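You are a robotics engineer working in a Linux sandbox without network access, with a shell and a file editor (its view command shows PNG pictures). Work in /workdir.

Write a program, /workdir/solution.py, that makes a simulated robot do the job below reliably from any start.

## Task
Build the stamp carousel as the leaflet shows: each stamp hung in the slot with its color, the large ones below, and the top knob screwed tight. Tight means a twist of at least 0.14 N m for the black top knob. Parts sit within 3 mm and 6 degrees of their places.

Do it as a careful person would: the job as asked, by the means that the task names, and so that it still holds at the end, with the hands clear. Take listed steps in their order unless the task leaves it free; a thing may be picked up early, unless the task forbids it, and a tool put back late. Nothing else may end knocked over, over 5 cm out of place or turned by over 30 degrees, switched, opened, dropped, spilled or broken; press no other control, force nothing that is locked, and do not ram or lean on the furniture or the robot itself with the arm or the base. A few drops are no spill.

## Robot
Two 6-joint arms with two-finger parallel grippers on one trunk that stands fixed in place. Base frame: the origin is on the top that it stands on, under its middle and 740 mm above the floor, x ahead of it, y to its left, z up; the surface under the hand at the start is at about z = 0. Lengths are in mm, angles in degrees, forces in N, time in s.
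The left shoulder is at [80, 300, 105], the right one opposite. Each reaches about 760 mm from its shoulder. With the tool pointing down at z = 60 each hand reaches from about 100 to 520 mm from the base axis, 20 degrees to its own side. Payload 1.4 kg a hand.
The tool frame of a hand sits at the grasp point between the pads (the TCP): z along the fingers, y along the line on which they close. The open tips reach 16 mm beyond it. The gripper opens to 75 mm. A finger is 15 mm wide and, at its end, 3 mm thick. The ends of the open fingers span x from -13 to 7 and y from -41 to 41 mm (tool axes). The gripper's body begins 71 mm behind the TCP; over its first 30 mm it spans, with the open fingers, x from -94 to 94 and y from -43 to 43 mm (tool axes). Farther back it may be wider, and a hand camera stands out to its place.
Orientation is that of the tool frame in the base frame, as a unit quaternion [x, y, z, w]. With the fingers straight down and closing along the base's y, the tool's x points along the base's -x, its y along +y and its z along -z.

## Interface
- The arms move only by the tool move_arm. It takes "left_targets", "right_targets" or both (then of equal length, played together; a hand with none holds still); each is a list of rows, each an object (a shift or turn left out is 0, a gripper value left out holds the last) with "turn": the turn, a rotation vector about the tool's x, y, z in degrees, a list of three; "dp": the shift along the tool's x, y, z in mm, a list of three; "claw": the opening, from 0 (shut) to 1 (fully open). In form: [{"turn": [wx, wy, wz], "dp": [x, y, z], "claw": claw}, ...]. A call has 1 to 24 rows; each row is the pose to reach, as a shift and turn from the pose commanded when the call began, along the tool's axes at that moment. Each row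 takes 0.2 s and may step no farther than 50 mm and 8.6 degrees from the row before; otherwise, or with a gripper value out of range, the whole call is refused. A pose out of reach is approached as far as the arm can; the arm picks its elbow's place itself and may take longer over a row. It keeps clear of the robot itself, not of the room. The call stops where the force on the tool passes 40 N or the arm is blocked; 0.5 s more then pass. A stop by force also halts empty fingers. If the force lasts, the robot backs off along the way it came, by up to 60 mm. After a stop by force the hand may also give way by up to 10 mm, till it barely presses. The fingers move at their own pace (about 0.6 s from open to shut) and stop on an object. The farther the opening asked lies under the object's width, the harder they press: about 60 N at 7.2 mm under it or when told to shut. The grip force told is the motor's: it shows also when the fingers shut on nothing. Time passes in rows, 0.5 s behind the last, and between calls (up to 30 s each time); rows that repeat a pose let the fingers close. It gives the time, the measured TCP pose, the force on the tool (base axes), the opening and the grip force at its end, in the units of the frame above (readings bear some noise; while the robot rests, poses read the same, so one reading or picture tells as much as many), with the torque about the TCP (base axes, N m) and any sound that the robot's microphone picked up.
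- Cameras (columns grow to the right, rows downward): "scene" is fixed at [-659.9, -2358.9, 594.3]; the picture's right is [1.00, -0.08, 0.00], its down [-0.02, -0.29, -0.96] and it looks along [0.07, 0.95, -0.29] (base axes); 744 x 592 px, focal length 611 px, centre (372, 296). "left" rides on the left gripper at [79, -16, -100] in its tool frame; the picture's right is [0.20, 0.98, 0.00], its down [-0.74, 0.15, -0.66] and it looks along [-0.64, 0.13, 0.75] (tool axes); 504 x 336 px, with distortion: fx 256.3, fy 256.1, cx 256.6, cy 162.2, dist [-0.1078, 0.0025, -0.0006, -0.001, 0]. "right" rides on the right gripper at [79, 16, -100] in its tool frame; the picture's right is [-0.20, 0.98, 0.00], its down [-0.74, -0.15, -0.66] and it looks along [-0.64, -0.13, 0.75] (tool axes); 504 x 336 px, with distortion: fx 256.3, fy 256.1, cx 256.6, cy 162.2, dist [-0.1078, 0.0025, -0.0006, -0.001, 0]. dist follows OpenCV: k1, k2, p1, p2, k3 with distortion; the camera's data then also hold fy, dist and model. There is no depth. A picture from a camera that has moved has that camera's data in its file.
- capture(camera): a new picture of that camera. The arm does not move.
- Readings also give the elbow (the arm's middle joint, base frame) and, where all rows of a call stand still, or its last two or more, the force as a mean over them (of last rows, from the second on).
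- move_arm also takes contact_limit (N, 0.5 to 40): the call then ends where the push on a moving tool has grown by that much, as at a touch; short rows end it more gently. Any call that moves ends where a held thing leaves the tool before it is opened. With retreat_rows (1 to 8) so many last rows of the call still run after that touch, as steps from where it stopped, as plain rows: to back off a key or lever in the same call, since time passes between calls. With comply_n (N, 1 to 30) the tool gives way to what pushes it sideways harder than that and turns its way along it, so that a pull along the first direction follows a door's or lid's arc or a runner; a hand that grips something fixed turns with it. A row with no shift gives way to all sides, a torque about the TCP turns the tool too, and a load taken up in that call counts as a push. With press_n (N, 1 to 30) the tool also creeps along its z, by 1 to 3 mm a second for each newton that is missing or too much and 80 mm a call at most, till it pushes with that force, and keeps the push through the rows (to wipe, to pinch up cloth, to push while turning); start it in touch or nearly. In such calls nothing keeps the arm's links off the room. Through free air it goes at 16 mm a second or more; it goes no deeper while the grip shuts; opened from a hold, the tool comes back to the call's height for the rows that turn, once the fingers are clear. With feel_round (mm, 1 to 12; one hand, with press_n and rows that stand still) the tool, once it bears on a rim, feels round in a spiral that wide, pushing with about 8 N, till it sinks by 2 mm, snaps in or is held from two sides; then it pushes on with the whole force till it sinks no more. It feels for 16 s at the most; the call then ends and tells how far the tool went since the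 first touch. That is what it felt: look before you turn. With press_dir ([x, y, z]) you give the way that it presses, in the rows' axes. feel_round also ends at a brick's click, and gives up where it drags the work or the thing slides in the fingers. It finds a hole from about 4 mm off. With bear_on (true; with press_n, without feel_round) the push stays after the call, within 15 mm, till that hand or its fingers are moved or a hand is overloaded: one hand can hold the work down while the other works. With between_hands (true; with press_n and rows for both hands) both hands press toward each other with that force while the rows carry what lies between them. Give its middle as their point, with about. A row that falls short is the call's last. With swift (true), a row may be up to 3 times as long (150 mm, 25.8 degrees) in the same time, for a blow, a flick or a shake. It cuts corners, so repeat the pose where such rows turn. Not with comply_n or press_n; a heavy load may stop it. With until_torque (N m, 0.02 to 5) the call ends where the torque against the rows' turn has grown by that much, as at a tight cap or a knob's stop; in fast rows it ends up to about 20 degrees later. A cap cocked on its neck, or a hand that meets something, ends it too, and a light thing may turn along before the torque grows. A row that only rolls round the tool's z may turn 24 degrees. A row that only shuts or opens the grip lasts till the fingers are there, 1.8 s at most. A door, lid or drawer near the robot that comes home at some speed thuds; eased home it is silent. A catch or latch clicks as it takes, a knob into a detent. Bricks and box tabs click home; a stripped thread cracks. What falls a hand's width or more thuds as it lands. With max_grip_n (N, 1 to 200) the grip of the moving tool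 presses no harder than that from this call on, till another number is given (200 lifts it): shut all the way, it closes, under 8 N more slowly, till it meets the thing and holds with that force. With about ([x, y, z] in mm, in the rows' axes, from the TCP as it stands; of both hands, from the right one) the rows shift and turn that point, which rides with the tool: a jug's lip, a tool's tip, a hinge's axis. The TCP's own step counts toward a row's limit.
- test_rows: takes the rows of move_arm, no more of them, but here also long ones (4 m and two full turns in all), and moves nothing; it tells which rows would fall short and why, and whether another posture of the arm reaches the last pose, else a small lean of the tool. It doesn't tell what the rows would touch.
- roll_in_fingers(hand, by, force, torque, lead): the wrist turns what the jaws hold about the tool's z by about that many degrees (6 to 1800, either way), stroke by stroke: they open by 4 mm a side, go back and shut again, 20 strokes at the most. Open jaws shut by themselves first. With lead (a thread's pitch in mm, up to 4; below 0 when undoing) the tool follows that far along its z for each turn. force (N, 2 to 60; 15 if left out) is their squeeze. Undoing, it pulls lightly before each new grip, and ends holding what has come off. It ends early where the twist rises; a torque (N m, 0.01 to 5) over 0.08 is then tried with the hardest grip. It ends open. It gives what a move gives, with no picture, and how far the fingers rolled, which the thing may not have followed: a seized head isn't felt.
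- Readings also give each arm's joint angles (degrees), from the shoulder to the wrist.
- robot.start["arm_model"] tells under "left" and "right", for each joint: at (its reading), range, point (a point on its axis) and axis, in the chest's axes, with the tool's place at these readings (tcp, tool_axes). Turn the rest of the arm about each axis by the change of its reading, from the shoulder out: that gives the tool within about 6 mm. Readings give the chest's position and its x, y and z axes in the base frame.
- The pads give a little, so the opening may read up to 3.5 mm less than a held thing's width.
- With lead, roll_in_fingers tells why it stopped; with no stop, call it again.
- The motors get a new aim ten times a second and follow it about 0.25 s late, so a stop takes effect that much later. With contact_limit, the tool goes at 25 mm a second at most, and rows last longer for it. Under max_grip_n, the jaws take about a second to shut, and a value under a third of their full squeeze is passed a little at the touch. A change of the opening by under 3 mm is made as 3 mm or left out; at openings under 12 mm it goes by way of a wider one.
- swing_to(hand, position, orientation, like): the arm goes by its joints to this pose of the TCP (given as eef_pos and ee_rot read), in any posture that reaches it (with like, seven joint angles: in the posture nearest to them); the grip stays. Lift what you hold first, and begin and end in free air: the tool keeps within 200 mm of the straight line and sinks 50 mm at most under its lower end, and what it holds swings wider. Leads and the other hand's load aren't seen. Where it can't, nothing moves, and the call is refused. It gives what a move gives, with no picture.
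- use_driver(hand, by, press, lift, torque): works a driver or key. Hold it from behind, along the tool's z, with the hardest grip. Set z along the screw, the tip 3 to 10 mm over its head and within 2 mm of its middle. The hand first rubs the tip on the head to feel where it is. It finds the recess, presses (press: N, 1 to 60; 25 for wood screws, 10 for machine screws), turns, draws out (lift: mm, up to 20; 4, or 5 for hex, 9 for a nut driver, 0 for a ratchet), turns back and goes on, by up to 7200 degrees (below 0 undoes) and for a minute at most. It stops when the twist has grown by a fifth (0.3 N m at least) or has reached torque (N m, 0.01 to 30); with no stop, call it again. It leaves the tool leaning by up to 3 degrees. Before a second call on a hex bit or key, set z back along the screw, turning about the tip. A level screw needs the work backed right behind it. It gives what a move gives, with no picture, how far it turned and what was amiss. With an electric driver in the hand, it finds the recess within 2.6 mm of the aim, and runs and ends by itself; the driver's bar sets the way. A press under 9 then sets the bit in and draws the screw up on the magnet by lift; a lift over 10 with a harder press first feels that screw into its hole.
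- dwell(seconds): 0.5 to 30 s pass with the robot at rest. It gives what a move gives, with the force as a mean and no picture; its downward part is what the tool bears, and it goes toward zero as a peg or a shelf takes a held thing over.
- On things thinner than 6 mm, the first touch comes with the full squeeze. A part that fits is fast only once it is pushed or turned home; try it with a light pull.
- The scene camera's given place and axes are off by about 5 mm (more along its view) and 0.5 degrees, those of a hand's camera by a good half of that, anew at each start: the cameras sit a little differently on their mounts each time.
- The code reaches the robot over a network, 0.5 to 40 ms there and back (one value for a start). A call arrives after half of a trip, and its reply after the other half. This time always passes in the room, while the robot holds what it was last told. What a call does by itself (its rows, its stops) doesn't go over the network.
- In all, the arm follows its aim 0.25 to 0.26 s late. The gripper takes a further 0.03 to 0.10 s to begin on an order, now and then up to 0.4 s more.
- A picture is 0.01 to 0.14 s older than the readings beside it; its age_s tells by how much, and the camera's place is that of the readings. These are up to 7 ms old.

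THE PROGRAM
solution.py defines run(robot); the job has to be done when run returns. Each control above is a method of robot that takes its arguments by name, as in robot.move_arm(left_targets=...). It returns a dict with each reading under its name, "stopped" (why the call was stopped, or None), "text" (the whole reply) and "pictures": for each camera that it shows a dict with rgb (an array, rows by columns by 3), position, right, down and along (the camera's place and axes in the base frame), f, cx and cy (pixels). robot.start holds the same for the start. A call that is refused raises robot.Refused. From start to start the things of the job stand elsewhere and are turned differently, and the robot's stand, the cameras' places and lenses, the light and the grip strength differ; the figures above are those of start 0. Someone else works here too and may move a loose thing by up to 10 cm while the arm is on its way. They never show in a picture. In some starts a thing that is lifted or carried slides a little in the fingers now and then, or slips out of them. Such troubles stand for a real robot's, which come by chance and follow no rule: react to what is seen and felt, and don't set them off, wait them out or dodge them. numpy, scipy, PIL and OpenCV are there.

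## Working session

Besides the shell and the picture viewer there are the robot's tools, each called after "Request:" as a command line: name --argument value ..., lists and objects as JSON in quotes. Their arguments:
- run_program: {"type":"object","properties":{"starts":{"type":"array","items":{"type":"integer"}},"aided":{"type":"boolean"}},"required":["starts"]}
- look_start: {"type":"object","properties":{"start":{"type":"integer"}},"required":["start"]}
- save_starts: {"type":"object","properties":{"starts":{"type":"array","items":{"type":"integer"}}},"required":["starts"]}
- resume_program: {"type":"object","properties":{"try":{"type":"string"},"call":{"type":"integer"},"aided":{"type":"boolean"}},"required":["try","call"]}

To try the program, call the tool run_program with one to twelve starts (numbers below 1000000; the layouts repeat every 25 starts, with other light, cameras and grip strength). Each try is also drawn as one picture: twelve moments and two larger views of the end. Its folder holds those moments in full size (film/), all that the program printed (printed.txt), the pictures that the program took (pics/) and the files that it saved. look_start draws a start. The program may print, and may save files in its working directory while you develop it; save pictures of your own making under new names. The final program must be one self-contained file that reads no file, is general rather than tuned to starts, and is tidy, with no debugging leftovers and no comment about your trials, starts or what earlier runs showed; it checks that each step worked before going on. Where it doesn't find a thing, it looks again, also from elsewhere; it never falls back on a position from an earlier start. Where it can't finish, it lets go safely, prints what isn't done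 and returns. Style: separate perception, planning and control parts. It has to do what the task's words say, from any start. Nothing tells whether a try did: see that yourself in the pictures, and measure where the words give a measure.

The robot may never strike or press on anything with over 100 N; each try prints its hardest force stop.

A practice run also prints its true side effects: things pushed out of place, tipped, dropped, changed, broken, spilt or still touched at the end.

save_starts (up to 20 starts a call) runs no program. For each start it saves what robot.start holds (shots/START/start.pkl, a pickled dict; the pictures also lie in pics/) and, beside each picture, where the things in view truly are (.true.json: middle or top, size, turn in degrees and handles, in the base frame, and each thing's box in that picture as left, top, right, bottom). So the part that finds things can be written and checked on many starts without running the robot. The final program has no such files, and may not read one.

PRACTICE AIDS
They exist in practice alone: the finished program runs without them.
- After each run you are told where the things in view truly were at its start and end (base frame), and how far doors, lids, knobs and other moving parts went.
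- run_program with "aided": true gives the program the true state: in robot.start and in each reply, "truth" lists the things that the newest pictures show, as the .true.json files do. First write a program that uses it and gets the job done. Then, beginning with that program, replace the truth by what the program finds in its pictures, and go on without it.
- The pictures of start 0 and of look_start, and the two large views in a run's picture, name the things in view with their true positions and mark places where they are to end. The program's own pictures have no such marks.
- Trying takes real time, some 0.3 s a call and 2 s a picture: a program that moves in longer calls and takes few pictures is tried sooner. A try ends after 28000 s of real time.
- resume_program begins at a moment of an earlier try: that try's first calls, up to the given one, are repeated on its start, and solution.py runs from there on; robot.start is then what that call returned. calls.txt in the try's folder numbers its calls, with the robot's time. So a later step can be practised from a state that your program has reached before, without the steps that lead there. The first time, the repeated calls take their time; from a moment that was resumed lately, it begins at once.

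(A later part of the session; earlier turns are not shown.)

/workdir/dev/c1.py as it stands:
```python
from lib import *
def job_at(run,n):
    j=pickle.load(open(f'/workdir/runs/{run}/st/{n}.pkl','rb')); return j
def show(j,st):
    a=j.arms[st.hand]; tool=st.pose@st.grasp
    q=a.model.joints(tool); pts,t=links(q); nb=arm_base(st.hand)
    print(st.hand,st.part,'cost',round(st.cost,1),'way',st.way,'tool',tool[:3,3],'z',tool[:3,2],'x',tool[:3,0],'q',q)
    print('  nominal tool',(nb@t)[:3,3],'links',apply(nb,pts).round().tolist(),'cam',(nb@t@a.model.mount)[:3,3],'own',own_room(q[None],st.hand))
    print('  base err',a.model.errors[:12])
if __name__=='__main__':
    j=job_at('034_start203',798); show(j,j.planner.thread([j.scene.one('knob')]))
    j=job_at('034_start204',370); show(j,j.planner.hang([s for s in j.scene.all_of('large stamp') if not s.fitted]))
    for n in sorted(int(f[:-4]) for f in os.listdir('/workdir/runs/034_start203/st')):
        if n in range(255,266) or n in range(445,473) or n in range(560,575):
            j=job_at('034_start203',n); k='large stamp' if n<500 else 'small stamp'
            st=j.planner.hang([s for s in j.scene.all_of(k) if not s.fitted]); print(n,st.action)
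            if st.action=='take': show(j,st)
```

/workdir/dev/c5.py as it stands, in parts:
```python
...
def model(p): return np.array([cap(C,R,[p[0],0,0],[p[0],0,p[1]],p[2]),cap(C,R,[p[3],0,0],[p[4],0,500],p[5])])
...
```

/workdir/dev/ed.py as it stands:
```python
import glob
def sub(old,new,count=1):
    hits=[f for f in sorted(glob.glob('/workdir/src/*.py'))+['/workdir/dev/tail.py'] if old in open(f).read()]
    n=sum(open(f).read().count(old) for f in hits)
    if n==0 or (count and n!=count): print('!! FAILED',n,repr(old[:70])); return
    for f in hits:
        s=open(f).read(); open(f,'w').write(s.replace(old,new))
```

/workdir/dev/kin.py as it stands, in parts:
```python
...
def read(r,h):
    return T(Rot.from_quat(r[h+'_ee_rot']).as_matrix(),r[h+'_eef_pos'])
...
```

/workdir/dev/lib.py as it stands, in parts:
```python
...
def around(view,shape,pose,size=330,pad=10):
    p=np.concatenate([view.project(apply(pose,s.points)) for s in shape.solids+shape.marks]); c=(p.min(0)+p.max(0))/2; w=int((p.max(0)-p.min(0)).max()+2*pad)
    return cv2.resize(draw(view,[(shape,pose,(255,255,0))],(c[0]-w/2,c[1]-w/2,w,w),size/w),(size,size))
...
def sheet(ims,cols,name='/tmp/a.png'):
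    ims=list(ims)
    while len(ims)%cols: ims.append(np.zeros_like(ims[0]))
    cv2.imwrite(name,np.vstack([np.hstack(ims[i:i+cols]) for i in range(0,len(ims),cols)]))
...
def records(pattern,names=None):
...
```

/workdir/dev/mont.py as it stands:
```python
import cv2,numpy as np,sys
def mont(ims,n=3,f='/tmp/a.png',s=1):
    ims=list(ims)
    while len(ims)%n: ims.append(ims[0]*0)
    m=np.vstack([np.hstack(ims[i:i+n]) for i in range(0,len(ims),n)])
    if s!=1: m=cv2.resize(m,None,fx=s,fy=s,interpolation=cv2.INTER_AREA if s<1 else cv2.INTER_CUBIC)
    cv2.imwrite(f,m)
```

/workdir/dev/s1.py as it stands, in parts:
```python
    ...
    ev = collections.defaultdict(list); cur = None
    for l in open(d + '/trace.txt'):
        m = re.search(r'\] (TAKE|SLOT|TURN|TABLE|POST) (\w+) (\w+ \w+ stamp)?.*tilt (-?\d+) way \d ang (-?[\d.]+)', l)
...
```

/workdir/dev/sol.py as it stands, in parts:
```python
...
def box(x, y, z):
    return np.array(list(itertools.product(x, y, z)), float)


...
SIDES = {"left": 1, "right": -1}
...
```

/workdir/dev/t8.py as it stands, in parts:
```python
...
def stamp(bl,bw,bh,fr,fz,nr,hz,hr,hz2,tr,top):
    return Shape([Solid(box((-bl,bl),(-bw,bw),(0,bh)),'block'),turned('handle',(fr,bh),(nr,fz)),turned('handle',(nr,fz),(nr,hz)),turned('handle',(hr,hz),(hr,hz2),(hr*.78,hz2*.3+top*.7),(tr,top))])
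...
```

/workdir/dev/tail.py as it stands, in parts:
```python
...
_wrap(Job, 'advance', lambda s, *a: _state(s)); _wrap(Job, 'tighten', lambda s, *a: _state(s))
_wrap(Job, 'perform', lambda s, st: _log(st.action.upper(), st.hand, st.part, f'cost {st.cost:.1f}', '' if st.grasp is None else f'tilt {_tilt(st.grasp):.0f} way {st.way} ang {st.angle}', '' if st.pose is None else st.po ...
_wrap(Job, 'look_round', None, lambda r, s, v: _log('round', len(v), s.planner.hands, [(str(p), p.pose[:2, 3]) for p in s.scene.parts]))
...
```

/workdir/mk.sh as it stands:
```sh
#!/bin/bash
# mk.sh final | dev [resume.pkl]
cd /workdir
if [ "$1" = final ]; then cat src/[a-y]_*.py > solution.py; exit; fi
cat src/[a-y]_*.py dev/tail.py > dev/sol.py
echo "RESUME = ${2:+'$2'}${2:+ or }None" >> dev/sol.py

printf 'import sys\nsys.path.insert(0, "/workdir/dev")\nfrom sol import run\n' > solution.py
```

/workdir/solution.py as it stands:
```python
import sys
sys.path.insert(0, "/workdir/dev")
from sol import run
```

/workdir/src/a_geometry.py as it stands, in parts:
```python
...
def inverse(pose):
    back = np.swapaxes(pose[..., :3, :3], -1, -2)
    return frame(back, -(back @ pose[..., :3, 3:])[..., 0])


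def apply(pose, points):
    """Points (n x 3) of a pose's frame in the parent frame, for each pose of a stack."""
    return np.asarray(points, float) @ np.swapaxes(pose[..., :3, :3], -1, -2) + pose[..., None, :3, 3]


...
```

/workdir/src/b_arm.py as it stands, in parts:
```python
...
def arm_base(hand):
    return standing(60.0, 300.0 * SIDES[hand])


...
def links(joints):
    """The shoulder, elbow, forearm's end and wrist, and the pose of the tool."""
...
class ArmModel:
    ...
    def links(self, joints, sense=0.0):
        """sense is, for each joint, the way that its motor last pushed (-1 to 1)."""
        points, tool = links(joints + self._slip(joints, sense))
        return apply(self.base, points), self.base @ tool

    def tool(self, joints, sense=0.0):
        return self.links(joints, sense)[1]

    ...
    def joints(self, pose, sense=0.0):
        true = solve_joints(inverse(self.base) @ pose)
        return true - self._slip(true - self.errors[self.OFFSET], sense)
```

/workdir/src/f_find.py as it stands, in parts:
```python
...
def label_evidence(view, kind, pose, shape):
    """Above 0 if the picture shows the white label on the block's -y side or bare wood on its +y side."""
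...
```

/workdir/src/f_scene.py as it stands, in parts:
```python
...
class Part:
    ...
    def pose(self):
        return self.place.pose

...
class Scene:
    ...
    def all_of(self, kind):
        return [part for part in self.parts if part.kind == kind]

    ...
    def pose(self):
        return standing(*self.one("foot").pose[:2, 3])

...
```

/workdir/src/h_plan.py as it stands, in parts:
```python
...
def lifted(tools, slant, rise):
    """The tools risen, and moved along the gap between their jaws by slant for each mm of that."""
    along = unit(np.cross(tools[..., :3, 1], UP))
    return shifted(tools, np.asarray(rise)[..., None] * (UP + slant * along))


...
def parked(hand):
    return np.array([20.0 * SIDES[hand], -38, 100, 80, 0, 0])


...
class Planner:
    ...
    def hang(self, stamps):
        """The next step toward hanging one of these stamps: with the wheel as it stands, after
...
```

```bash
cd /workdir/dev; cat > c9.py <<'E'
from c1 import *
import re
def rooms(q, hand):
    spheres = np.array([(-56, 0, -59, 67), (82, -18.5 * SIDES[hand], -120, 19), (-4.5, 52, -61, 20), (-4.5, -52, -61, 20), (1, 41, -5, 13.5), (1, -41, -5, 13.5)])
    points, tools = links(q); centres = apply(tools, spheres[:, :3]); room = []
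    o = np.array([0, -600 * SIDES[hand], 0])
    for start, end, radius in ((*box([2], (-71, 71), [46]), 37.5), (points[:, None, 0], points[:, None, 1], 46), (*(box([2], (-71, 71), [46]) + o), 37.5)):
        share = np.clip(np.sum((centres - start) * (end - start), -1) / np.sum((end - start) ** 2, -1), 0, 1)
        room.append((np.linalg.norm(centres - start - share[..., None] * (end - start), axis=-1) - spheres[:, 3] - radius))
    room=np.array(room); return room.min((1,2)), room.min(1).argmin(1)
for run in sorted(glob.glob('/workdir/runs/038_*')):
    L = open(run + '/trace.txt').read().split('\n')
    for i, l in enumerate(L):
        m = re.match(r'\[(\d+) .*TAKE (\w+) (large|small) (\w+) stamp.*\[ *([\d.]+) +(-?[\d.]+)', l)
        if not m or float(m[5]) > 190 or not os.path.exists(f'{run}/st/{m[1]}.pkl'): continue
        j = job_at(run.split('/')[-1], m[1]); 
        if not j.scene.one(m[3]+' wheel').fitted: continue
        st = j.planner.hang([s for s in j.scene.all_of(m[3] + ' stamp') if not s.fitted])
        if st.action != 'take': continue
        a = j.arms[st.hand]; tool = st.pose @ st.grasp; sl, rise = WAYS[st.way][:2]
        q = a.model.joints(lifted(tool[None], sl, rise * np.array([0, .3, .65, 1])))
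        bad = [x[x.index('the arm'):][:60] for x in L[i+1:i+3] if 'TROUBLE' in x and 'the arm' in x]
        print(run[-3:], m[1], st.hand, m[2]==st.hand and m[4]==st.part.color, f'{st.cost:.1f}', st.pose[:2,3].round(), *rooms(q, st.hand), bad)
E
python3 c9.py
```

```text
203 191 left True 0.5 [119. 469.] [ 15.54  32.73 538.93] [4 2 1] []
203 272 left True 1.5 [169. 148.] [ 56.55  40.48 302.46] [4 2 3] []
203 355 right True 1.4 [143. 213.] [317.29 190.59  12.77] [1 1 4] ["the arm would meet the robot's body; short by 6.0 mm and 0.0"]
203 362 left True 1.9 [143. 213.] [ 25.11   2.75 364.68] [5 2 3] ["the arm would meet the robot's body; short by 4.0 mm and 0.0"]
203 372 right True 2.6 [143. 213.] [268.55 218.68   1.4 ] [1 1 4] ["the arm would meet the robot's body; short by 3.0 mm and 0.0"]
203 381 right True 2.9 [142. 213.] [316.19 190.93  12.52] [1 1 4] ["the arm would meet the robot's body; short by 6.0 mm and 0.0"]
203 388 left True 3.2 [143. 213.] [ 27.34  -3.03 360.2 ] [4 2 3] []
203 506 right True 0.9 [111. -47.] [ 49.81  54.43 175.5 ] [1 1 0] []
203 547 left True 2.9 [153.  18.] [110.98 135.02 186.89] [3 1 0] []
204 278 left True 0.3 [189.  98.] [ 59.72  55.32 258.02] [1 1 0] []
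204 321 right True 1.8 [ 120. -125.] [ 44.32  55.92 224.11] [4 1 0] []
204 444 right True 2.7 [153. 268.] [315.93 206.82  15.  ] [1 1 4] ['the arm would meet the other arm; short by 3.0 mm and 1.0 de']
204 453 right True 4.0 [153. 268.] [286.03 258.93   9.18] [1 1 4] ['the arm would meet the other arm; short by 5.0 mm and 0.0 de']
204 460 right True 4.2 [153. 268.] [316.5  206.5   15.11] [1 1 4] ['the arm would meet the other arm; short by 3.0 mm and 0.0 de']
204 467 right True 5.5 [153. 268.] [286.24 258.92   9.29] [1 1 4] ['the arm would meet the other arm; short by 4.0 mm and 0.0 de']
204 474 left True 6.0 [153. 268.] [ 40.47   5.36 406.48] [4 2 3] []
204 609 right True 2.4 [ 132. -188.] [  1.3    4.53 290.41] [5 3 1] []
204 669 right True 0.7 [ 187. -231.] [ 54.03  14.46 351.9 ] [1 3 1] []
204 739 right True 3.5 [ 162. -368.] [ 26.4   -6.86 476.95] [5 3 1] []
209 205 left True 1.0 [176. 175.] [ 69.57  15.48 315.97] [1 1 0] []
209 249 left True 1.3 [170. 270.] [ 47.61  10.21 410.44] [4 2 1] []
209 339 left True 2.7 [136. 379.] [ 36.06  -4.95 507.07] [5 1 3] ["the arm would meet the robot's body; short by 9.0 mm and 0.0"]
209 348 left True 3.8 [136. 379.] [ 36.07  -4.89 507.09] [5 1 3] ["the arm would meet the robot's body; short by 5.0 mm and 0.0"]
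209 355 left True 6.4 [136. 379.] [ 36.1   -4.69 507.2 ] [5 1 3] ["the arm would meet the robot's body; short by 4.0 mm and 0.0"]
209 362 left True 5.6 [ 76. 427.] [  1.01  -0.46 485.39] [4 1 1] ["the arm would meet the robot's body; short by 7.0 mm and 0.0"]
209 391 left True 5.5 [136. 379.] [ 25.6    0.2  508.41] [5 3 3] []
209 434 left True 5.8 [ 76. 427.] [ 14.56  -1.33 542.97] [5 1 1] []
209 618 left True 2.0 [178. -84.] [227.4  189.29 113.87] [3 0 0] []
209 639 left True 2.5 [ 47. -82.] [198.44 184.4   65.72] [1 1 0] []
210 342 left True 0.9 [152. 398.] [  6.99  12.35 455.01] [4 2 1] ["the arm would meet the robot's body; short by 4.0 mm and 0.0"]
210 350 left True 1.2 [ 65. 449.] [  6.67  11.86 508.04] [4 2 1] []
210 372 left True 2.6 [152. 399.] [  9.11   7.64 455.6 ] [4 1 1] []
210 468 left True 0.8 [173. 126.] [ 54.49  14.91 277.82] [3 1 0] []
210 487 left True 2.4 [ 140. -133.] [255.71 180.86  54.54] [3 3 0] []
211 317 right True 2.2 [  64. -153.] [  1.28   9.11 280.38] [4 2 0] []
211 378 right True 0.0 [ 168. -185.] [ 43.38  13.69 328.13] [1 1 0] []
211 570 right True 0.3 [ 154. -394.] [ 15.17  12.48 454.11] [5 3 1] []
211 591 right True 7.6 [ 129. -325.] [ -4.82  -4.49 445.55] [5 3 1] ["the arm would meet the robot's body; short by 4.0 mm and 0.0"]
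211 600 right True 8.7 [ 129. -325.] [ -4.83  -4.48 445.56] [5 3 1] ["the arm would meet the robot's body; short by 4.0 mm and 0.0"]
211 607 right True 10.7 [ 129. -325.] [ -1.87   4.82 490.39] [5 1 4] []
```

```bash
cd /workdir/dev; python3 - <<'E'
from ed import sub
sub('''    """The room between a hand and its own arm's base plate and upper arm. The robot stops the hand
    well short of them, at a room of about 7."""''','''    """The room between a hand and the base plates and upper arms, its own and the parked arm's.
    The robot stops the hand well short of them, at a room of about 7."""''')
sub('''    room = []
    for start, end, radius in ((*box([2], (-71, 71), [46]), 37.5), (points[:, None, 0], points[:, None, 1], 46)):
''','''    other = next(other for other in SIDES if other != hand)
    plate, across, room = box([2], (-71, 71), [46]), (arm_base(other) - arm_base(hand))[:3, 3], []
    for start, end, radius in ((*plate, 37.5), (points[:, None, 0], points[:, None, 1], 46),
                               (*plate + across, 47), (*links(parked(other))[0][:2] + across, 52)):
''')
sub('''def parked(hand):
    return np.array([20.0 * SIDES[hand], -38, 100, 80, 0, 0])


''','')
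sub('''def body_room(x, y, z):''','''def parked(hand):
    return np.array([20.0 * SIDES[hand], -38, 100, 80, 0, 0])


def body_room(x, y, z):''')
E
python3 c9.py | grep -E "^(203 3|204 4)"; cd ..; ./mk.sh dev; cd dev; time python3 p2.py 11 7 22 1 202 203 204 205 206 207 | cut -c1-200
```

```text
203 355 left False 1.9 [143. 213.] [ 25.22   2.77 364.72] [5 2 3] ["the arm would meet the robot's body; short by 6.0 mm and 0.0"]
203 362 left True 1.9 [143. 213.] [ 25.11   2.75 364.68] [5 2 3] ["the arm would meet the robot's body; short by 4.0 mm and 0.0"]
203 372 left False 2.8 [143. 213.] [ 27.25  -3.16 360.18] [4 2 3] ["the arm would meet the robot's body; short by 3.0 mm and 0.0"]
203 381 left False 3.2 [142. 213.] [ 27.22  -3.18 360.21] [4 2 3] ["the arm would meet the robot's body; short by 6.0 mm and 0.0"]
203 388 left True 3.2 [143. 213.] [ 27.34  -3.03 360.2 ] [4 2 3] []
204 444 left False 6.0 [153. 268.] [ 40.5    5.42 406.35] [4 2 3] ['the arm would meet the other arm; short by 3.0 mm and 1.0 de']
204 453 left False 6.0 [153. 268.] [ 40.57   5.48 406.36] [4 2 3] ['the arm would meet the other arm; short by 5.0 mm and 0.0 de']
204 460 left False 6.0 [153. 268.] [ 40.47   5.35 406.42] [4 2 3] ['the arm would meet the other arm; short by 3.0 mm and 0.0 de']
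204 467 left False 6.0 [153. 268.] [ 40.5    5.39 406.43] [4 2 3] ['the arm would meet the other arm; short by 4.0 mm and 0.0 de']
204 474 left True 6.0 [153. 268.] [ 40.47   5.36 406.48] [4 2 3] []
11 20s ['left', 'right'] turns 3 relays 3 | -31/31/191 11/32/183 6/32/183 r-1/31/191 l-14/32/183 61/32/183 l21/32/183 -9/32/183 -11/31/191 -66/30/188 14/36/192 NONE10 l11/31/180 -11/36/192 14/36/192 l
7 16s ['left', 'right'] turns 6 relays 2 | -13/32/180 12/32/180 42/32/180 -8/32/180 -13/32/180 22/32/180 -58/32/180 NONE75 -23/32/180 7/32/180 -58/32/180 -8/32/180 -43/36/181 17/36/181 37/36/181 NONE2
22 12s ['left', 'right'] turns 2 relays 2 | -8/33/175 12/33/175 r-31/31/182 37/33/175 NONE-10 67/33/175 22/33/175 r-56/31/182 -8/33/175 17/32/172 NONE30 -13/32/172 47/32/172 NONE-30 NONE30 -13/32/172
1 17s ['left', 'right'] turns 3 relays 2 | -14/33/182 r9/33/182 16/33/182 -65/27/194 r-16/33/182 r9/33/182 11/33/182 61/33/182 -9/33/182 r-11/33/182 -14/31/179 16/31/179 -26/31/179 r-11/31/179 11/31/1
202 17s ['left', 'right'] turns 6 relays 1 | -1/32/184 l61/31/186 11/31/186 14/32/184 l6/31/186 -14/31/186 r-1/32/184 l21/31/186 -9/31/186 -11/32/184 -9/31/186 l26/36/186 14/36/184 -36/36/184 -16/36/1
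203 12s ['left', 'right'] turns 5 relays 0 | r-11/31/182 l7/33/181 NONE15 -8/33/181 17/33/181 -13/33/181 -8/33/181 22/33/181 67/33/181 r-11/31/182 3/36/183 -3/31/178 17/31/178 -65/26/216 NONE25 -8/31/
204 0s ['left', 'right'] STUCK turns 0 relays 0 |
205 17s ['left', 'right'] turns 5 relays 1 | 27/31/185 -3/31/185 -8/31/185 -36/31/184 -6/31/184 r-11/31/184 12/31/185 57/31/185 r-11/31/184 12/31/185 7/36/185 NONE10 r-7/35/185 -37/35/185 l7/36/185 -7
206 20s ['left', 'right'] turns 3 relays 2 | -9/31/176 NONE15 -14/31/176 -11/32/187 -16/32/187 56/31/176 16/31/176 l-9/31/176 56/31/176 4/32/187 l6/36/176 56/36/176 -6/37/187 -66/31/183 l-14/36/176 NO
207 15s ['left', 'right'] turns 6 relays 2 | -16/32/181 19/32/181 39/32/181 -11/32/181 -6/32/181 19/32/181 -61/32/181 NONE75 -26/32/181 4/32/181 9/32/181 -11/32/181 -45/37/182 15/37/182 35/37/182 NONE
real	2m28.455s
user	2m24.243s
sys	0m4.352s
```

Request:
run_program --starts '[208,212,213,214,215,216]' --aided true

```text
start 208: the program ran to its end; ended at 1771 s after 906 calls; force stops 0; side effects: none; picture: runs/041_start208/film.png
truly, at the start (base frame, mm): long wooden sleeve middle [210.0, 156.0, 33.0], turned -41.0 degrees; large stamp wheel middle [400.0, 468.0, 15.0], turned -177.0 degrees; large red stamp middle [243.0, 463.0, 32.0], turned 2.0 degrees; large blue stamp middle [273.0, 337.0, 32.0], turned -170.0 degrees; large yellow stamp middle [470.0, 602.0, 32.0], turned -23.0 degrees; large green stamp middle [54.0, 443.0, 32.0], turned -92.0 degrees; large pink stamp middle [325.0, 692.0, 32.0], turned 55.0 degrees; large teal stamp middle [182.0, 411.0, 32.0], turned -138.0 degrees; large orange stamp middle [267.0, 661.0, 32.0], turned 78.0 degrees; short wooden sleeve middle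 [468.0, 70.0, 23.0], turned 87.0 degrees; small stamp wheel middle [516.0, -58.0, 15.0], turned 90.0 degrees; small black stamp middle [119.0, -51.0, 29.0], turned 16.0 degrees; small green stamp middle [319.0, 41.0, 29.0], turned -93.0 degrees; small red stamp middle [340.0, -83.0, 29.0], turned 122.0 degrees; small yellow stamp middle [320.0, -21.0, 29.0], turned 111.0 degrees; black top knob middle [388.0, 36.0, 15.0], turned -83.0 degrees
truly, at the end (base frame, mm): long wooden sleeve middle [334.0, 241.0, 51.0], turned 2.0 degrees; large stamp wheel middle [334.0, 241.0, 98.0], turned -103.0 degrees; large red stamp middle [319.0, 173.0, 75.0], turned -14.0 degrees; large blue stamp middle [372.0, 182.0, 75.0], turned 33.0 degrees; large yellow stamp middle [403.0, 226.0, 75.0], turned 77.0 degrees; large purple stamp middle [393.0, 278.0, 75.0], turned 123.0 degrees; large pink stamp middle [298.0, 300.0, 75.0], turned -150.0 degrees; large teal stamp middle [267.0, 256.0, 75.0], turned -102.0 degrees; large orange stamp middle [275.0, 204.0, 75.0], turned -59.0 degrees; short wooden sleeve middle [334.0, 241.0, 136.0], turned 114.0 degrees; small stamp wheel middle [334.0, 241.0, 173.0], turned -151.0 degrees; small black stamp middle [289.0, 215.0, 153.0], turned -59.0 degrees; small orange stamp middle [333.0, 189.0, 153.0], turned -2.0 degrees; small green stamp middle [378.0, 214.0, 153.0], turned 58.0 degrees; small red stamp middle [379.0, 265.0, 153.0], turned 118.0 degrees; small blue stamp middle [335.0, 292.0, 153.0], turned 179.0 degrees
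Trying again: the large pink stamp faces another way.
The carousel is built and its knob is tight.
VERDICT ?brass collar !black top knob [  54.  -205.  -196.5] 2/-0.0/bl0 0/-1.9/ye5 1/0.2/bl1 -1/-0.4/re0 -1/-1.0/re3 1/-1.3/te6 -1/-0.5/bl4 0/-1.1/gr4 -1/0.0/or1 -1/-0.4/gr2 1/-0.4/pu3 0/0.6/ye2 -2/-0.9/pi5 -1/-0.4/or7
calls 906 pics 193 clock 1771 real 939 cpu 72

start 212: the program ran to its end; ended at 2476 s after 1263 calls; force stops 0; side effects: none; picture: runs/041_start212/film.png
truly, at the start (base frame, mm): long wooden sleeve middle [500.0, 153.0, 33.0], turned 14.0 degrees; large stamp wheel middle [356.0, 382.0, 15.0], turned -5.0 degrees; large blue stamp middle [120.0, 466.0, 32.0], turned -4.0 degrees; large yellow stamp middle [149.0, 32.0, 32.0], turned -24.0 degrees; large purple stamp middle [165.0, 317.0, 32.0], turned -8.0 degrees; large green stamp middle [212.0, 420.0, 32.0], turned -94.0 degrees; large pink stamp middle [269.0, 563.0, 32.0], turned 17.0 degrees; large teal stamp middle [141.0, 527.0, 32.0], turned 36.0 degrees; large orange stamp middle [454.0, 37.0, 32.0], turned -57.0 degrees; short wooden sleeve middle [299.0, 236.0, 23.0], turned -169.0 degrees; small stamp wheel middle [414.0, -107.0, 15.0], turned -130.0 degrees; small black stamp middle [262.0, -112.0, 29.0], turned 142.0 degrees; small green stamp middle [215.0, 78.0, 29.0], turned 29.0 degrees; small red stamp middle [207.0, 7.0, 29.0], turned 117.0 degrees; small blue stamp middle [97.0, -149.0, 29.0], turned 74.0 degrees; small yellow stamp middle [136.0, 189.0, 29.0], turned 73.0 degrees
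truly, at the end (base frame, mm): long wooden sleeve middle [336.0, 146.0, 51.0], turned 9.0 degrees; large stamp wheel middle [336.0, 146.0, 98.0], turned 67.0 degrees; large red stamp middle [365.0, 211.0, 75.0], turned 157.0 degrees; large blue stamp middle [311.0, 211.0, 75.0], turned -158.0 degrees; large yellow stamp middle [272.0, 172.0, 75.0], turned -113.0 degrees; large purple stamp middle [271.0, 119.0, 75.0], turned -67.0 degrees; large green stamp middle [308.0, 81.0, 75.0], turned -24.0 degrees; large pink stamp middle [361.0, 81.0, 75.0], turned 23.0 degrees; large teal stamp middle [401.0, 119.0, 75.0], turned 68.0 degrees; large orange stamp middle [402.0, 172.0, 75.0], turned 112.0 degrees; small stamp wheel middle [336.0, 145.0, 173.0], turned -74.0 degrees; small black stamp middle [350.0, 96.0, 153.0], turned 18.0 degrees; small orange stamp middle [387.0, 134.0, 153.0], turned 75.0 degrees; small green stamp middle [373.0, 183.0, 153.0], turned 136.0 degrees; small red stamp middle [322.0, 194.0, 153.0], turned -165.0 degrees; small blue stamp middle [287.0, 157.0, 153.0], turned -104.0 degrees
Trying again: stopped in row 6 (left hand): the held thing left the tool; the commanded pose is now the measured one.
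Trying again: row 21 (row 21: the arm can't take that pose from this posture; short by 13.0 mm and 3.0 degrees).
Trying again: row 9 (row 9: the arm would meet the robot's body; short by 8.0 mm and 0.0 degrees).
Trying again: row 10 (row 10: the arm would meet the robot's body; short by 4.0 mm and 0.0 degrees).
Trying again: the large purple stamp is not where it was.
Trying again: row 7 (row 7: the arm would meet the robot's body; short by 3.0 mm and 0.0 degrees).
Trying again: the large purple stamp is not where it was.
Trying again: stopped in row 6 (left hand): the held thing left the tool; the commanded pose is now the measured one.
Trying again: out of reach.
Trying again: row 3 (row 3: the arm would meet the robot's body; short by 6.0 mm and 0.0 degrees).
The carousel is built and its knob is tight.
VERDICT !brass collar [-109.  331. -188.] !black top knob [ 108.    59.  -196.5] 0/1.2/re0 0/-1.6/bl4 0/-0.9/ye2 0/1.0/gr2 -1/0.2/or1 1/0.4/pu3 -1/-1.0/re3 0/0.9/or7 2/-1.0/bl0 1/-0.4/pi5 0/-0.4/bl1 -1/0.8/gr4 !small yellow stamp 3/37.6/ye5 1/0.4/te6
calls 1263 pics 282 clock 2476 real 1229 cpu 136

start 213: the program ran to its end; ended at 1891 s after 955 calls; force stops 0; side effects: none; picture: runs/041_start213/film.png
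truly, at the start (base frame, mm): long wooden sleeve middle [503.0, 43.0, 33.0], turned -139.0 degrees; large stamp wheel middle [451.0, 404.0, 15.0], turned -133.0 degrees; large red stamp middle [270.0, 259.0, 32.0], turned -5.0 degrees; large blue stamp middle [166.0, 293.0, 32.0], turned 101.0 degrees; large purple stamp middle [241.0, 494.0, 32.0], turned -119.0 degrees; large green stamp middle [137.0, -9.0, 32.0], turned 123.0 degrees; large pink stamp middle [248.0, 164.0, 32.0], turned 155.0 degrees; large teal stamp middle [458.0, 181.0, 32.0], turned 101.0 degrees; large orange stamp middle [314.0, 196.0, 32.0], turned 44.0 degrees; short wooden sleeve middle [423.0, 12.0, 23.0], turned -9.0 degrees; small stamp wheel middle [405.0, -244.0, 15.0], turned -102.0 degrees; small black stamp middle [211.0, 108.0, 29.0], turned 63.0 degrees; small orange stamp middle [270.0, -135.0, 29.0], turned 145.0 degrees; small green stamp middle [200.0, -214.0, 29.0], turned 107.0 degrees; small red stamp middle [276.0, -66.0, 29.0], turned 84.0 degrees; small blue stamp middle [136.0, 49.0, 29.0], turned -154.0 degrees
truly, at the end (base frame, mm): long wooden sleeve middle [335.0, 42.0, 51.0], turned -138.0 degrees; large stamp wheel middle [335.0, 43.0, 98.0], turned 4.0 degrees; large red stamp middle [403.0, 48.0, 75.0], turned 94.0 degrees; large yellow stamp middle [330.0, 112.0, 75.0], turned -175.0 degrees; large purple stamp middle [283.0, 88.0, 75.0], turned -131.0 degrees; large green stamp middle [265.0, 39.0, 75.0], turned -86.0 degrees; large pink stamp middle [289.0, -10.0, 75.0], turned -41.0 degrees; large teal stamp middle [339.0, -26.0, 75.0], turned 3.0 degrees; large orange stamp middle [387.0, -3.0, 75.0], turned 50.0 degrees; short wooden sleeve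 middle [334.0, 43.0, 136.0], turned 3.0 degrees; small stamp wheel middle [334.0, 42.0, 173.0], turned 148.0 degrees; small black stamp middle [291.0, 70.0, 153.0], turned -122.0 degrees; small orange stamp middle [288.0, 19.0, 153.0], turned -62.0 degrees; small green stamp middle [332.0, -9.0, 153.0], turned -2.0 degrees; small red stamp middle [378.0, 15.0, 153.0], turned 59.0 degrees; small blue stamp middle [380.0, 66.0, 153.0], turned 122.0 degrees
Trying again: row 8 (row 8: the arm would meet the robot's body; short by 5.0 mm and 0.0 degrees).
Trying again: row 8 (row 8: the arm would meet the robot's body; short by 7.0 mm and 0.0 degrees).
Trying again: the large blue stamp is not where it was.
Trying again: the large blue stamp is not where it was.
Trying again: row 9 (row 9: the arm would meet the robot's body; short by 5.0 mm and 0.0 degrees).
The carousel is built and its knob is tight.
VERDICT ?brass collar ?black top knob -1/-0.9/te6 4/-0.1/bl4 1/-0.4/re3 0/0.1/gr4 0/-0.7/bl0 0/-1.0/gr2 0/0.2/pi5 0/-1.2/pu3 0/-0.6/bl1 1/-0.8/ye2 1/-0.6/or7 0/-1.8/re0 0/-0.6/or1 ?small yellow stamp
calls 955 pics 204 clock 1891 real 964 cpu 84

start 214: the program ran to its end; ended at 2193 s after 1083 calls; force stops 0; side effects: none; picture: runs/041_start214/film.png
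truly, at the start (base frame, mm): long wooden sleeve middle [246.0, 126.0, 33.0], turned -109.0 degrees; large stamp wheel middle [391.0, 299.0, 15.0], turned -47.0 degrees; large red stamp middle [218.0, 245.0, 32.0], turned -170.0 degrees; large blue stamp middle [214.0, 506.0, 32.0], turned 30.0 degrees; large yellow stamp middle [165.0, 146.0, 32.0], turned -77.0 degrees; large purple stamp middle [121.0, 71.0, 32.0], turned 108.0 degrees; large pink stamp middle [241.0, 71.0, 32.0], turned 83.0 degrees; large orange stamp middle [442.0, 127.0, 32.0], turned -86.0 degrees; short wooden sleeve middle [212.0, -263.0, 23.0], turned -20.0 degrees; small stamp wheel middle [394.0, -192.0, 15.0], turned -32.0 degrees; small orange stamp middle [207.0, -202.0, 29.0], turned 172.0 degrees; small green stamp middle [159.0, -319.0, 29.0], turned 121.0 degrees; small red stamp middle [152.0, 14.0, 29.0], turned -111.0 degrees; small blue stamp middle [518.0, 32.0, 29.0], turned -141.0 degrees; small yellow stamp middle [267.0, -296.0, 29.0], turned -171.0 degrees; black top knob middle [448.0, 28.0, 15.0], turned -45.0 degrees
truly, at the end (base frame, mm): large stamp wheel middle [334.0, 42.0, 98.0], turned 29.0 degrees; large blue stamp middle [353.0, 109.0, 75.0], turned 164.0 degrees; large yellow stamp middle [299.0, 103.0, 75.0], turned -151.0 degrees; large purple stamp middle [268.0, 62.0, 75.0], turned -105.0 degrees; large green stamp middle [275.0, 8.0, 75.0], turned -60.0 degrees; large pink stamp middle [316.0, -24.0, 75.0], turned -15.0 degrees; large teal stamp middle [369.0, -17.0, 75.0], turned 29.0 degrees; large orange stamp middle [401.0, 25.0, 75.0], turned 73.0 degrees; small stamp wheel middle [335.0, 42.0, 173.0], turned 38.0 degrees; small black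 stamp middle [375.0, 75.0, 153.0], turned 128.0 degrees; small orange stamp middle [328.0, 93.0, 153.0], turned -173.0 degrees; small green stamp middle [288.0, 61.0, 153.0], turned -111.0 degrees; small red stamp middle [294.0, 11.0, 153.0], turned -52.0 degrees; small blue stamp middle [342.0, -8.0, 153.0], turned 9.0 degrees; small yellow stamp middle [383.0, 22.0, 153.0], turned 69.0 degrees; brass collar middle [335.0, 42.0, 192.0], turned -19.0 degrees
Trying again: the large green stamp is not where it was.
Trying again: the large green stamp is not where it was.
Trying again: the large green stamp is not where it was.
Trying again: the large green stamp is not where it was.
Trying again: the large green stamp is not where it was.
Trying again: the small green stamp is not where it was.
Trying again: out of reach.
The carousel is built and its knob is tight.
VERDICT !black top knob [ -65.  -222.  -196.5] 0/-0.4/bl1 1/-1.6/pi5 1/-1.3/gr2 1/-1.0/pu3 0/-0.5/re0 0/-1.4/te6 1/-1.9/gr4 0/-0.1/bl0 1/-1.5/bl4 -1/-0.5/or1 0/0.3/ye2 -1/-0.9/or7 1/0.0/ye5 0/-0.6/re3
calls 1083 pics 225 clock 2193 real 1120 cpu 97

start 215: the program ran to its end; ended at 1679 s after 851 calls; force stops 0; side effects: none; picture: runs/041_start215/film.png
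truly, at the start (base frame, mm): long wooden sleeve middle [428.0, 232.0, 33.0], turned -110.0 degrees; large stamp wheel middle [424.0, 383.0, 15.0], turned -69.0 degrees; large red stamp middle [423.0, 534.0, 32.0], turned 167.0 degrees; large blue stamp middle [180.0, 438.0, 32.0], turned -118.0 degrees; large yellow stamp middle [121.0, 129.0, 32.0], turned 168.0 degrees; large green stamp middle [283.0, 534.0, 32.0], turned 177.0 degrees; large teal stamp middle [307.0, 23.0, 32.0], turned 2.0 degrees; large orange stamp middle [470.0, 109.0, 32.0], turned -166.0 degrees; short wooden sleeve middle [484.0, 175.0, 23.0], turned 96.0 degrees; small stamp wheel middle [448.0, -123.0, 15.0], turned 84.0 degrees; small green stamp middle [170.0, 165.0, 29.0], turned -3.0 degrees; small red stamp middle [388.0, 4.0, 29.0], turned -105.0 degrees; small blue stamp middle [196.0, -169.0, 29.0], turned 168.0 degrees; small yellow stamp middle [118.0, 11.0, 29.0], turned 21.0 degrees; brass collar middle [243.0, 315.0, 4.0], turned 40.0 degrees; black top knob middle [239.0, -90.0, 15.0], turned 151.0 degrees
truly, at the end (base frame, mm): long wooden sleeve middle [335.0, 141.0, 51.0], turned -130.0 degrees; large stamp wheel middle [334.0, 142.0, 98.0], turned 51.0 degrees; large red stamp middle [378.0, 196.0, 75.0], turned 141.0 degrees; large blue stamp middle [328.0, 211.0, 75.0], turned -174.0 degrees; large yellow stamp middle [279.0, 185.0, 75.0], turned -129.0 degrees; large purple stamp middle [265.0, 136.0, 75.0], turned -84.0 degrees; large green stamp middle [290.0, 89.0, 75.0], turned -38.0 degrees; large pink stamp middle [342.0, 73.0, 75.0], turned 6.0 degrees; large teal stamp middle [388.0, 99.0, 75.0], turned 50.0 degrees; large orange stamp middle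 [404.0, 150.0, 75.0], turned 96.0 degrees; short wooden sleeve middle [334.0, 142.0, 136.0], turned 150.0 degrees; small stamp wheel middle [335.0, 142.0, 173.0], turned 169.0 degrees; small black stamp middle [285.0, 152.0, 153.0], turned -100.0 degrees; small orange stamp middle [301.0, 104.0, 153.0], turned -40.0 degrees; small green stamp middle [352.0, 93.0, 153.0], turned 20.0 degrees; small red stamp middle [385.0, 132.0, 153.0], turned -102.0 degrees
The carousel is built and its knob is tight.
VERDICT !brass collar [ -91.  173. -188.] !black top knob [ -95.  -232.  -196.5] -1/-1.0/te6 0/-0.5/pi5 0/0.5/or7 1/-1.1/gr4 1/-0.1/gr2 0/-1.0/bl4 !small red stamp 179/-1.0/re3 0/-0.7/bl1 0/-0.3/re0 1/-1.0/bl0 0/-0.7/pu3 1/-1.0/or1 0/-0.2/ye2 -1/-1.3/ye5
calls 851 pics 181 clock 1679 real 857 cpu 52

start 216: the program ran to its end; ended at 1887 s after 974 calls; force stops 0; side effects: none; picture: runs/041_start216/film.png
truly, at the start (base frame, mm): long wooden sleeve middle [422.0, 130.0, 33.0], turned 171.0 degrees; large stamp wheel middle [409.0, 291.0, 15.0], turned -81.0 degrees; large blue stamp middle [275.0, 475.0, 32.0], turned 84.0 degrees; large yellow stamp middle [150.0, 178.0, 32.0], turned -46.0 degrees; large purple stamp middle [220.0, 480.0, 32.0], turned -61.0 degrees; large green stamp middle [122.0, 124.0, 32.0], turned -13.0 degrees; large pink stamp middle [224.0, 285.0, 32.0], turned 130.0 degrees; large teal stamp middle [137.0, -20.0, 32.0], turned 90.0 degrees; large orange stamp middle [270.0, 399.0, 32.0], turned -53.0 degrees; short wooden sleeve middle [518.0, 91.0, 23.0], turned -111.0 degrees; small stamp wheel middle [418.0, -193.0, 15.0], turned 70.0 degrees; small orange stamp middle [369.0, -61.0, 29.0], turned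 -50.0 degrees; small green stamp middle [465.0, -18.0, 29.0], turned -164.0 degrees; small red stamp middle [223.0, -135.0, 29.0], turned -173.0 degrees; small yellow stamp middle [291.0, 145.0, 29.0], turned -6.0 degrees; black top knob middle [263.0, -189.0, 15.0], turned -18.0 degrees
truly, at the end (base frame, mm): long wooden sleeve middle [335.0, 41.0, 51.0], turned 164.0 degrees; large stamp wheel middle [336.0, 40.0, 98.0], turned -107.0 degrees; large red stamp middle [316.0, -26.0, 75.0], turned -16.0 degrees; large blue stamp middle [370.0, -21.0, 75.0], turned 29.0 degrees; large yellow stamp middle [403.0, 20.0, 75.0], turned 74.0 degrees; large purple stamp middle [398.0, 73.0, 75.0], turned 118.0 degrees; large green stamp middle [357.0, 107.0, 75.0], turned 161.0 degrees; large pink stamp middle [302.0, 101.0, 75.0], turned -152.0 degrees; large teal stamp middle [269.0, 60.0, 75.0], turned -107.0 degrees; large orange stamp middle [275.0, 7.0, 75.0], turned -62.0 degrees; short wooden sleeve middle [335.0, 40.0, 136.0], turned -122.0 degrees; small stamp wheel middle [335.0, 41.0, 173.0], turned 39.0 degrees; small black stamp middle [376.0, 73.0, 153.0], turned 128.0 degrees; small orange stamp middle [327.0, 93.0, 153.0], turned -171.0 degrees; small green stamp middle [288.0, 59.0, 153.0], turned -114.0 degrees; small red stamp middle [294.0, 9.0, 153.0], turned -51.0 degrees
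Trying again: stopped in row 6 (left hand): the held thing left the tool; the commanded pose is now the measured one.
The carousel is built and its knob is tight.
VERDICT !brass collar [-122.  174. -188.] !black top knob [ -73.  -229.  -196.5] 0/0.0/re3 0/-1.5/bl4 0/-0.1/te6 1/-0.2/bl1 0/0.2/pu3 -2/0.2/gr4 -3/-1.7/gr2 0/-0.2/pi5 1/-1.0/re0 1/-0.1/ye2 -1/0.0/bl0 0/0.6/or1 0/-0.6/or7 !small yellow stamp 134/309.1/ye1
calls 974 pics 192 clock 1887 real 958 cpu 60
```

```bash
cd /workdir/runs; grep SURVEY 041_start215/trace.txt | cut -c1-900; grep -B4 -A16 "TAKE.*small red" 041_start215/trace.txt | cut -c1-140; echo; grep -B3 -A1 -E "not where|out of reach|faces" 041_start21[234]/trace.txt 041_start208/trace.txt | cut -c10-12,24-170 | grep -v "^$"
```

```text
[99 p33 208s] SURVEY large wheel[426. 379.]21/0.0 small wheel[ 444. -127.]24/0.0 foot[334. 137.]-0/0.0 knob[236. -92.]-7/0.0 long sleeve[428. 228.]-3/0.0 short sleeve[484. 171.]-2/0.0 large teal stamp[305.  20.]1/1.1 large pink stamp[236.  71.]77/1.0 large orange stamp[469. 105.]-166/0.7 collar[243. 313.]2/0.0 large green stamp[285. 532.]177/3.4 small green stamp[170. 164.]-2/1.8 small blue stamp[ 192. -171.]167/0.5 small red stamp[385.   0.]75/1.5 large blue stamp[181. 436.]-119/0.6 large red stamp[425. 532.]166/4.5 small black stamp[  87. -135.]150/0.1 large purple stamp[159. 569.]-1/0.8 small orange stamp[186. 108.]140/3.6 large yellow stamp[120. 128.]168/3.2 small yellow stamp[116.  10.]18/1.4 []
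[499 p124 979s]   release at [ 38.9  33.5 124.3]
[501 p124 981s]   side look left tilt 42 aside 59
[504 p125 986s]   wheel True sup 0.96 n 205 x1 [ -0.7  -0.2 157.2] yaw 40.6 lean 0.2
[504 p125 986s]   hung True sup 0.75 n 137 x10 [ 0.3  0.8  0.3 -0.3 -0.6 -2.5] TRUE yaw -1 out -1.0
[504 p125 986s] TAKE left small red stamp cost 0.6 tilt 25 way 0 ang 0.0 [384.8   0.5   0. ]
[509 p126 998s]   seen sup 0.80 n 139 x10 [ 0.1 -0.7  0.3  0.   0.  -5.6] label 2.5
[511 p126 1003s]   width 17.8
[513 p127 1005s]   held True sup 0.83 n 142 x1 [-0.6  1.5  0.4  0.8  0.3  6.1] label 1.2 yawerr -180 lean 1/0
[513 p127 1005s] SLOT left small red stamp cost 0.9 tilt 26 way 0 ang 0.0 
[516 p128 1012s]   held True sup 0.87 n 68 x1 [ 0.  -0.2 -0.  -0.3 -0.2 -0. ] label 1.2 yawerr -180 lean 1/2
[516 p128 1012s]   wheel True sup 0.84 n 114 x1 [ -0.4   0.5 158. ] yaw 41.0 lean 0.1
[516 p128 1012s]   slot [ -0.9 -38.3   6.6  -0.6  -0.3  -0.6]
[518 p129 1015s]   held True sup 0.62 n 26 x2 [ 0.4  0.1 -0.   0.  -0.   0. ] label 1.2 yawerr -180 lean 0/1
[518 p129 1015s]   wheel True sup 0.90 n 143 x1 [ -0.5   0.4 158.2] yaw 41.4 lean 0.2
[518 p129 1015s]   slot [ 0.2 -0.1  4.7 -0.2  0.1 -0.4]
[519 p129 1018s]   release at [ 10.8 -50.8 125.2]
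[521 p129 1020s]   side look right tilt 35 aside -1
[527 p130 1032s]   wheel True sup 1.00 n 124 x1 [ -0.4   1.  158.6] yaw 41.6 lean 0.2
[527 p130 1032s]   hung True sup 0.69 n 163 x10 [ 0.6  0.6  0.2 -0.5 -0.1  0.1] TRUE yaw -1 out -0.8
[527 p130 1032s] TAKE left small black stamp cost 1.1 tilt 25 way 0 ang 0.0 [  86.5 -134.4    0. ]
[533 p131 1048s]   seen sup 0.88 n 146 x10 [-0.2  0.3  0.2  0.   0.  14.8] label 4.9

212[642 p169 1281s]   refind collar (125, 0.7) False [0. 0.] 0 label 0.0 lean 0 0
212[642 p169 1281s]   seen sup 0.12 n 170 x10 False label 5.1
212[642 p169 1281s]   refind large purple stamp (125, 0.66) False [0. 0.] 0 label 5.1 lean 0 0
212[642 p169 1281s]   TROUBLE the large purple stamp is not where it was
212[642 p169 1281s] SEARCH large purple stamp
212[660 p172 1316s]   refind collar (125, 0.7) False [0. 0.] 0 label 0.0 lean 0 0
212[660 p172 1316s]   seen sup 0.09 n 194 x10 False label 2.2
212[660 p172 1316s]   refind large purple stamp (125, 0.66) False [0. 0.] 0 label 2.2 lean 0 0
212[660 p172 1316s]   TROUBLE the large purple stamp is not where it was
212[660 p172 1316s] SEARCH large purple stamp
212[765 p195 1520s] POST right short sleeve cost 0.0 tilt 46 way 0 ang 0.0 [  0.   0. 113.]
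212[767 p196 1525s]   held True sup 0.87 n 70 x1 [-0.2  1.3 -0.3  2.5  0.6  1.6] label 0.0 
212[771 p197 1538s]   held True sup 0.83 n 69 x1 [ 0.1  2.1 -0.3  2.1  0.4  2.1] label 0.0 
212[772 p197 1539s]   TROUBLE out of reach
212[772 p197 1539s] TABLE right short sleeve cost 4.5 tilt 41 way 0 ang 0.0 [260.  -32.5   0. ]
213[414 p103 823s] TAKE left large blue stamp cost 5.8 tilt 25 way 0 ang 0.0 [173.6 288.4   0. ]
213[418 p104 834s]   seen sup 0.49 n 184 x10 False label 2.6
213[418 p104 834s]   refind large blue stamp (125, 0.66) False [0. 0.] 0 label 2.6 lean 0 0
213[418 p104 834s]   TROUBLE the large blue stamp is not where it was
213[418 p104 834s] SEARCH large blue stamp
213[427 p106 848s] TAKE left large blue stamp cost 7.7 tilt 25 way 0 ang 0.0 [173.7 288.5   0. ]
213[433 p107 862s]   seen sup 0.48 n 184 x10 False label 0.9
213[433 p107 862s]   refind large blue stamp (125, 0.66) False [0. 0.] 0 label 0.9 lean 0 0
213[433 p107 862s]   TROUBLE the large blue stamp is not where it was
213[433 p107 862s] SEARCH large blue stamp
214[426 p105 881s] TAKE left large green stamp cost 2.6 tilt 12 way 2 ang 0.0 [144.3 315.8   0. ]
214[431 p106 891s]   seen sup 0.35 n 154 x10 False label 3.5
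214[431 p106 891s]   refind large green stamp (125, 0.66) False [0. 0.] 0 label 3.5 lean 0 0
214[431 p106 891s]   TROUBLE the large green stamp is not where it was
214[431 p106 891s] SEARCH large green stamp
214[437 p107 903s] TAKE left large green stamp cost 4.6 tilt 12 way 2 ang 0.0 [144.1 315.4   0. ]
214[443 p108 917s]   seen sup 0.33 n 155 x10 False label 1.3
214[443 p108 917s]   refind large green stamp (125, 0.66) False [0. 0.] 0 label 1.3 lean 0 0
214[443 p108 917s]   TROUBLE the large green stamp is not where it was
214[443 p108 917s] SEARCH large green stamp
214[449 p109 929s] TAKE left large green stamp cost 6.0 tilt 12 way 2 ang 0.0 [144.1 315.5   0. ]
214[455 p110 943s]   seen sup 0.26 n 155 x10 False label 1.3
214[455 p110 943s]   refind large green stamp (125, 0.66) False [0. 0.] 0 label 1.3 lean 0 0
214[455 p110 943s]   TROUBLE the large green stamp is not where it was
214[455 p110 943s] SEARCH large green stamp
214[461 p111 955s] TAKE left large green stamp cost 7.7 tilt 12 way 2 ang 0.0 [144.  314.7   0. ]
214[467 p112 970s]   seen sup 0.34 n 155 x10 False label 1.3
214[467 p112 970s]   refind large green stamp (125, 0.66) False [0. 0.] 0 label 1.3 lean 0 0
214[467 p112 970s]   TROUBLE the large green stamp is not where it was
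214[467 p112 970s] SEARCH large green stamp
214[473 p113 982s] TAKE left large green stamp cost 9.2 tilt 12 way 2 ang 0.0 [143.8 314.8   0. ]
214[479 p114 997s]   seen sup 0.29 n 155 x10 False label 1.3
214[479 p114 997s]   refind large green stamp (125, 0.66) False [0. 0.] 0 label 1.3 lean 0 0
214[479 p114 997s]   TROUBLE the large green stamp is not where it was
214[479 p114 997s] SEARCH large green stamp
214[731 p170 1481s] TAKE right small green stamp cost 3.7 tilt 25 way 0 ang 0.0 [ 148.9 -320.2    0. ]
214[735 p171 1491s]   seen sup 0.17 n 144 x10 False label 5.7
214[735 p171 1491s]   refind small green stamp (125, 0.66) False [0. 0.] 0 label 5.7 lean 0 0
214[735 p171 1491s]   TROUBLE the small green stamp is not where it was
214[735 p171 1491s] SEARCH small green stamp
214[875 p199 1766s]   thread holds True [  1.    0.2 202.9]
214[875 p199 1766s]   release at [  1.    0.2 202.9]
214[877 p200 1767s]   threaded True sup 0.93 n 104 x1 [ -0.1  -0.2 203.3]
214[877 p200 1767s]   TROUBLE out of reach
214[883 p201 1781s]   threaded True sup 0.88 n 96 x1 [ -1.1  -0.9 203.9]
208[342 p89 682s]   hung True sup 0.83 n 212 x1 [-0.7  1.1  0.3 -0.5 -0.5 -1.6] TRUE yaw -1 out -1.3
208[342 p89 682s] TAKE left large pink stamp cost 0.4 tilt 25 way 0 ang 0.0 [335.4 691.4   0. ]
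208[346 p90 691s]   seen sup 0.78 n 172 x10 [ 0.  -0.   1.2  0.   0.   0.2] label 0.8
208[346 p90 691s]   TROUBLE the large pink stamp faces another way
208[346 p90 691s] TAKE left large pink stamp cost 1.6 tilt 40 way 0 ang 0.0 [335.6 690.1   0. ]
```

```bash
cd /workdir/dev; cat > k2.py <<'E'
from lib import *
# k2.py name run:index ...
ims=[]
for spec in sys.argv[1:]:
    run,idx=spec.split(':'); idx=[int(i) for i in idx.split(',')]
    for r in records(run):
        if r['index'] in idx and r['name']!='measure_wheel':
            v=r['view'](); p=r['part']; idx.remove(r['index'])
            pose=inverse(v.pose)@p.pose
            ims.append(around(v,CLOSE_SHAPES[p.kind],pose,300,25))
            if p.kind in STAMPS: print(run,r['index'],r['name'],p,'label',round(p.label,1),'evid',round(label_evidence(v,p.kind,p.pose,p.shape),2),'eye',inverse(pose)[:3,3].round())
sheet(ims,5)
E
python3 k2.py 041_start215:126,127,128,130 041_start212:169,172 041_start213:104,107 041_start214:106,171
```

```text
041_start215 126 measure small red stamp label 2.6 evid -0.36 eye [-74.  95. 148.]
041_start215 127 measure_held small red stamp label 2.5 evid -0.57 eye [-74.  95. 119.]
041_start215 128 measure_held small red stamp label 1.2 evid -3.39 eye [-64. 102. 116.]
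041_start215 130 measure_hung small red stamp label 1.2 evid -3.39 eye [ -20. -145.  116.]
041_start212 169 measure large purple stamp label 5.1 evid 2.23 eye [-87. -93. 129.]
041_start212 172 measure large purple stamp label 2.2 evid 2.76 eye [ -72. -107.  130.]
041_start213 104 measure large blue stamp label 2.6 evid -0.7 eye [-35. 113. 148.]
041_start213 107 measure large blue stamp label 0.9 evid -0.21 eye [-36. 114. 147.]
041_start214 106 measure large green stamp label 3.5 evid -0.0 eye [-84.  13. 174.]
041_start214 171 measure small green stamp label 5.7 evid -0.39 eye [111.  42. 144.]
```

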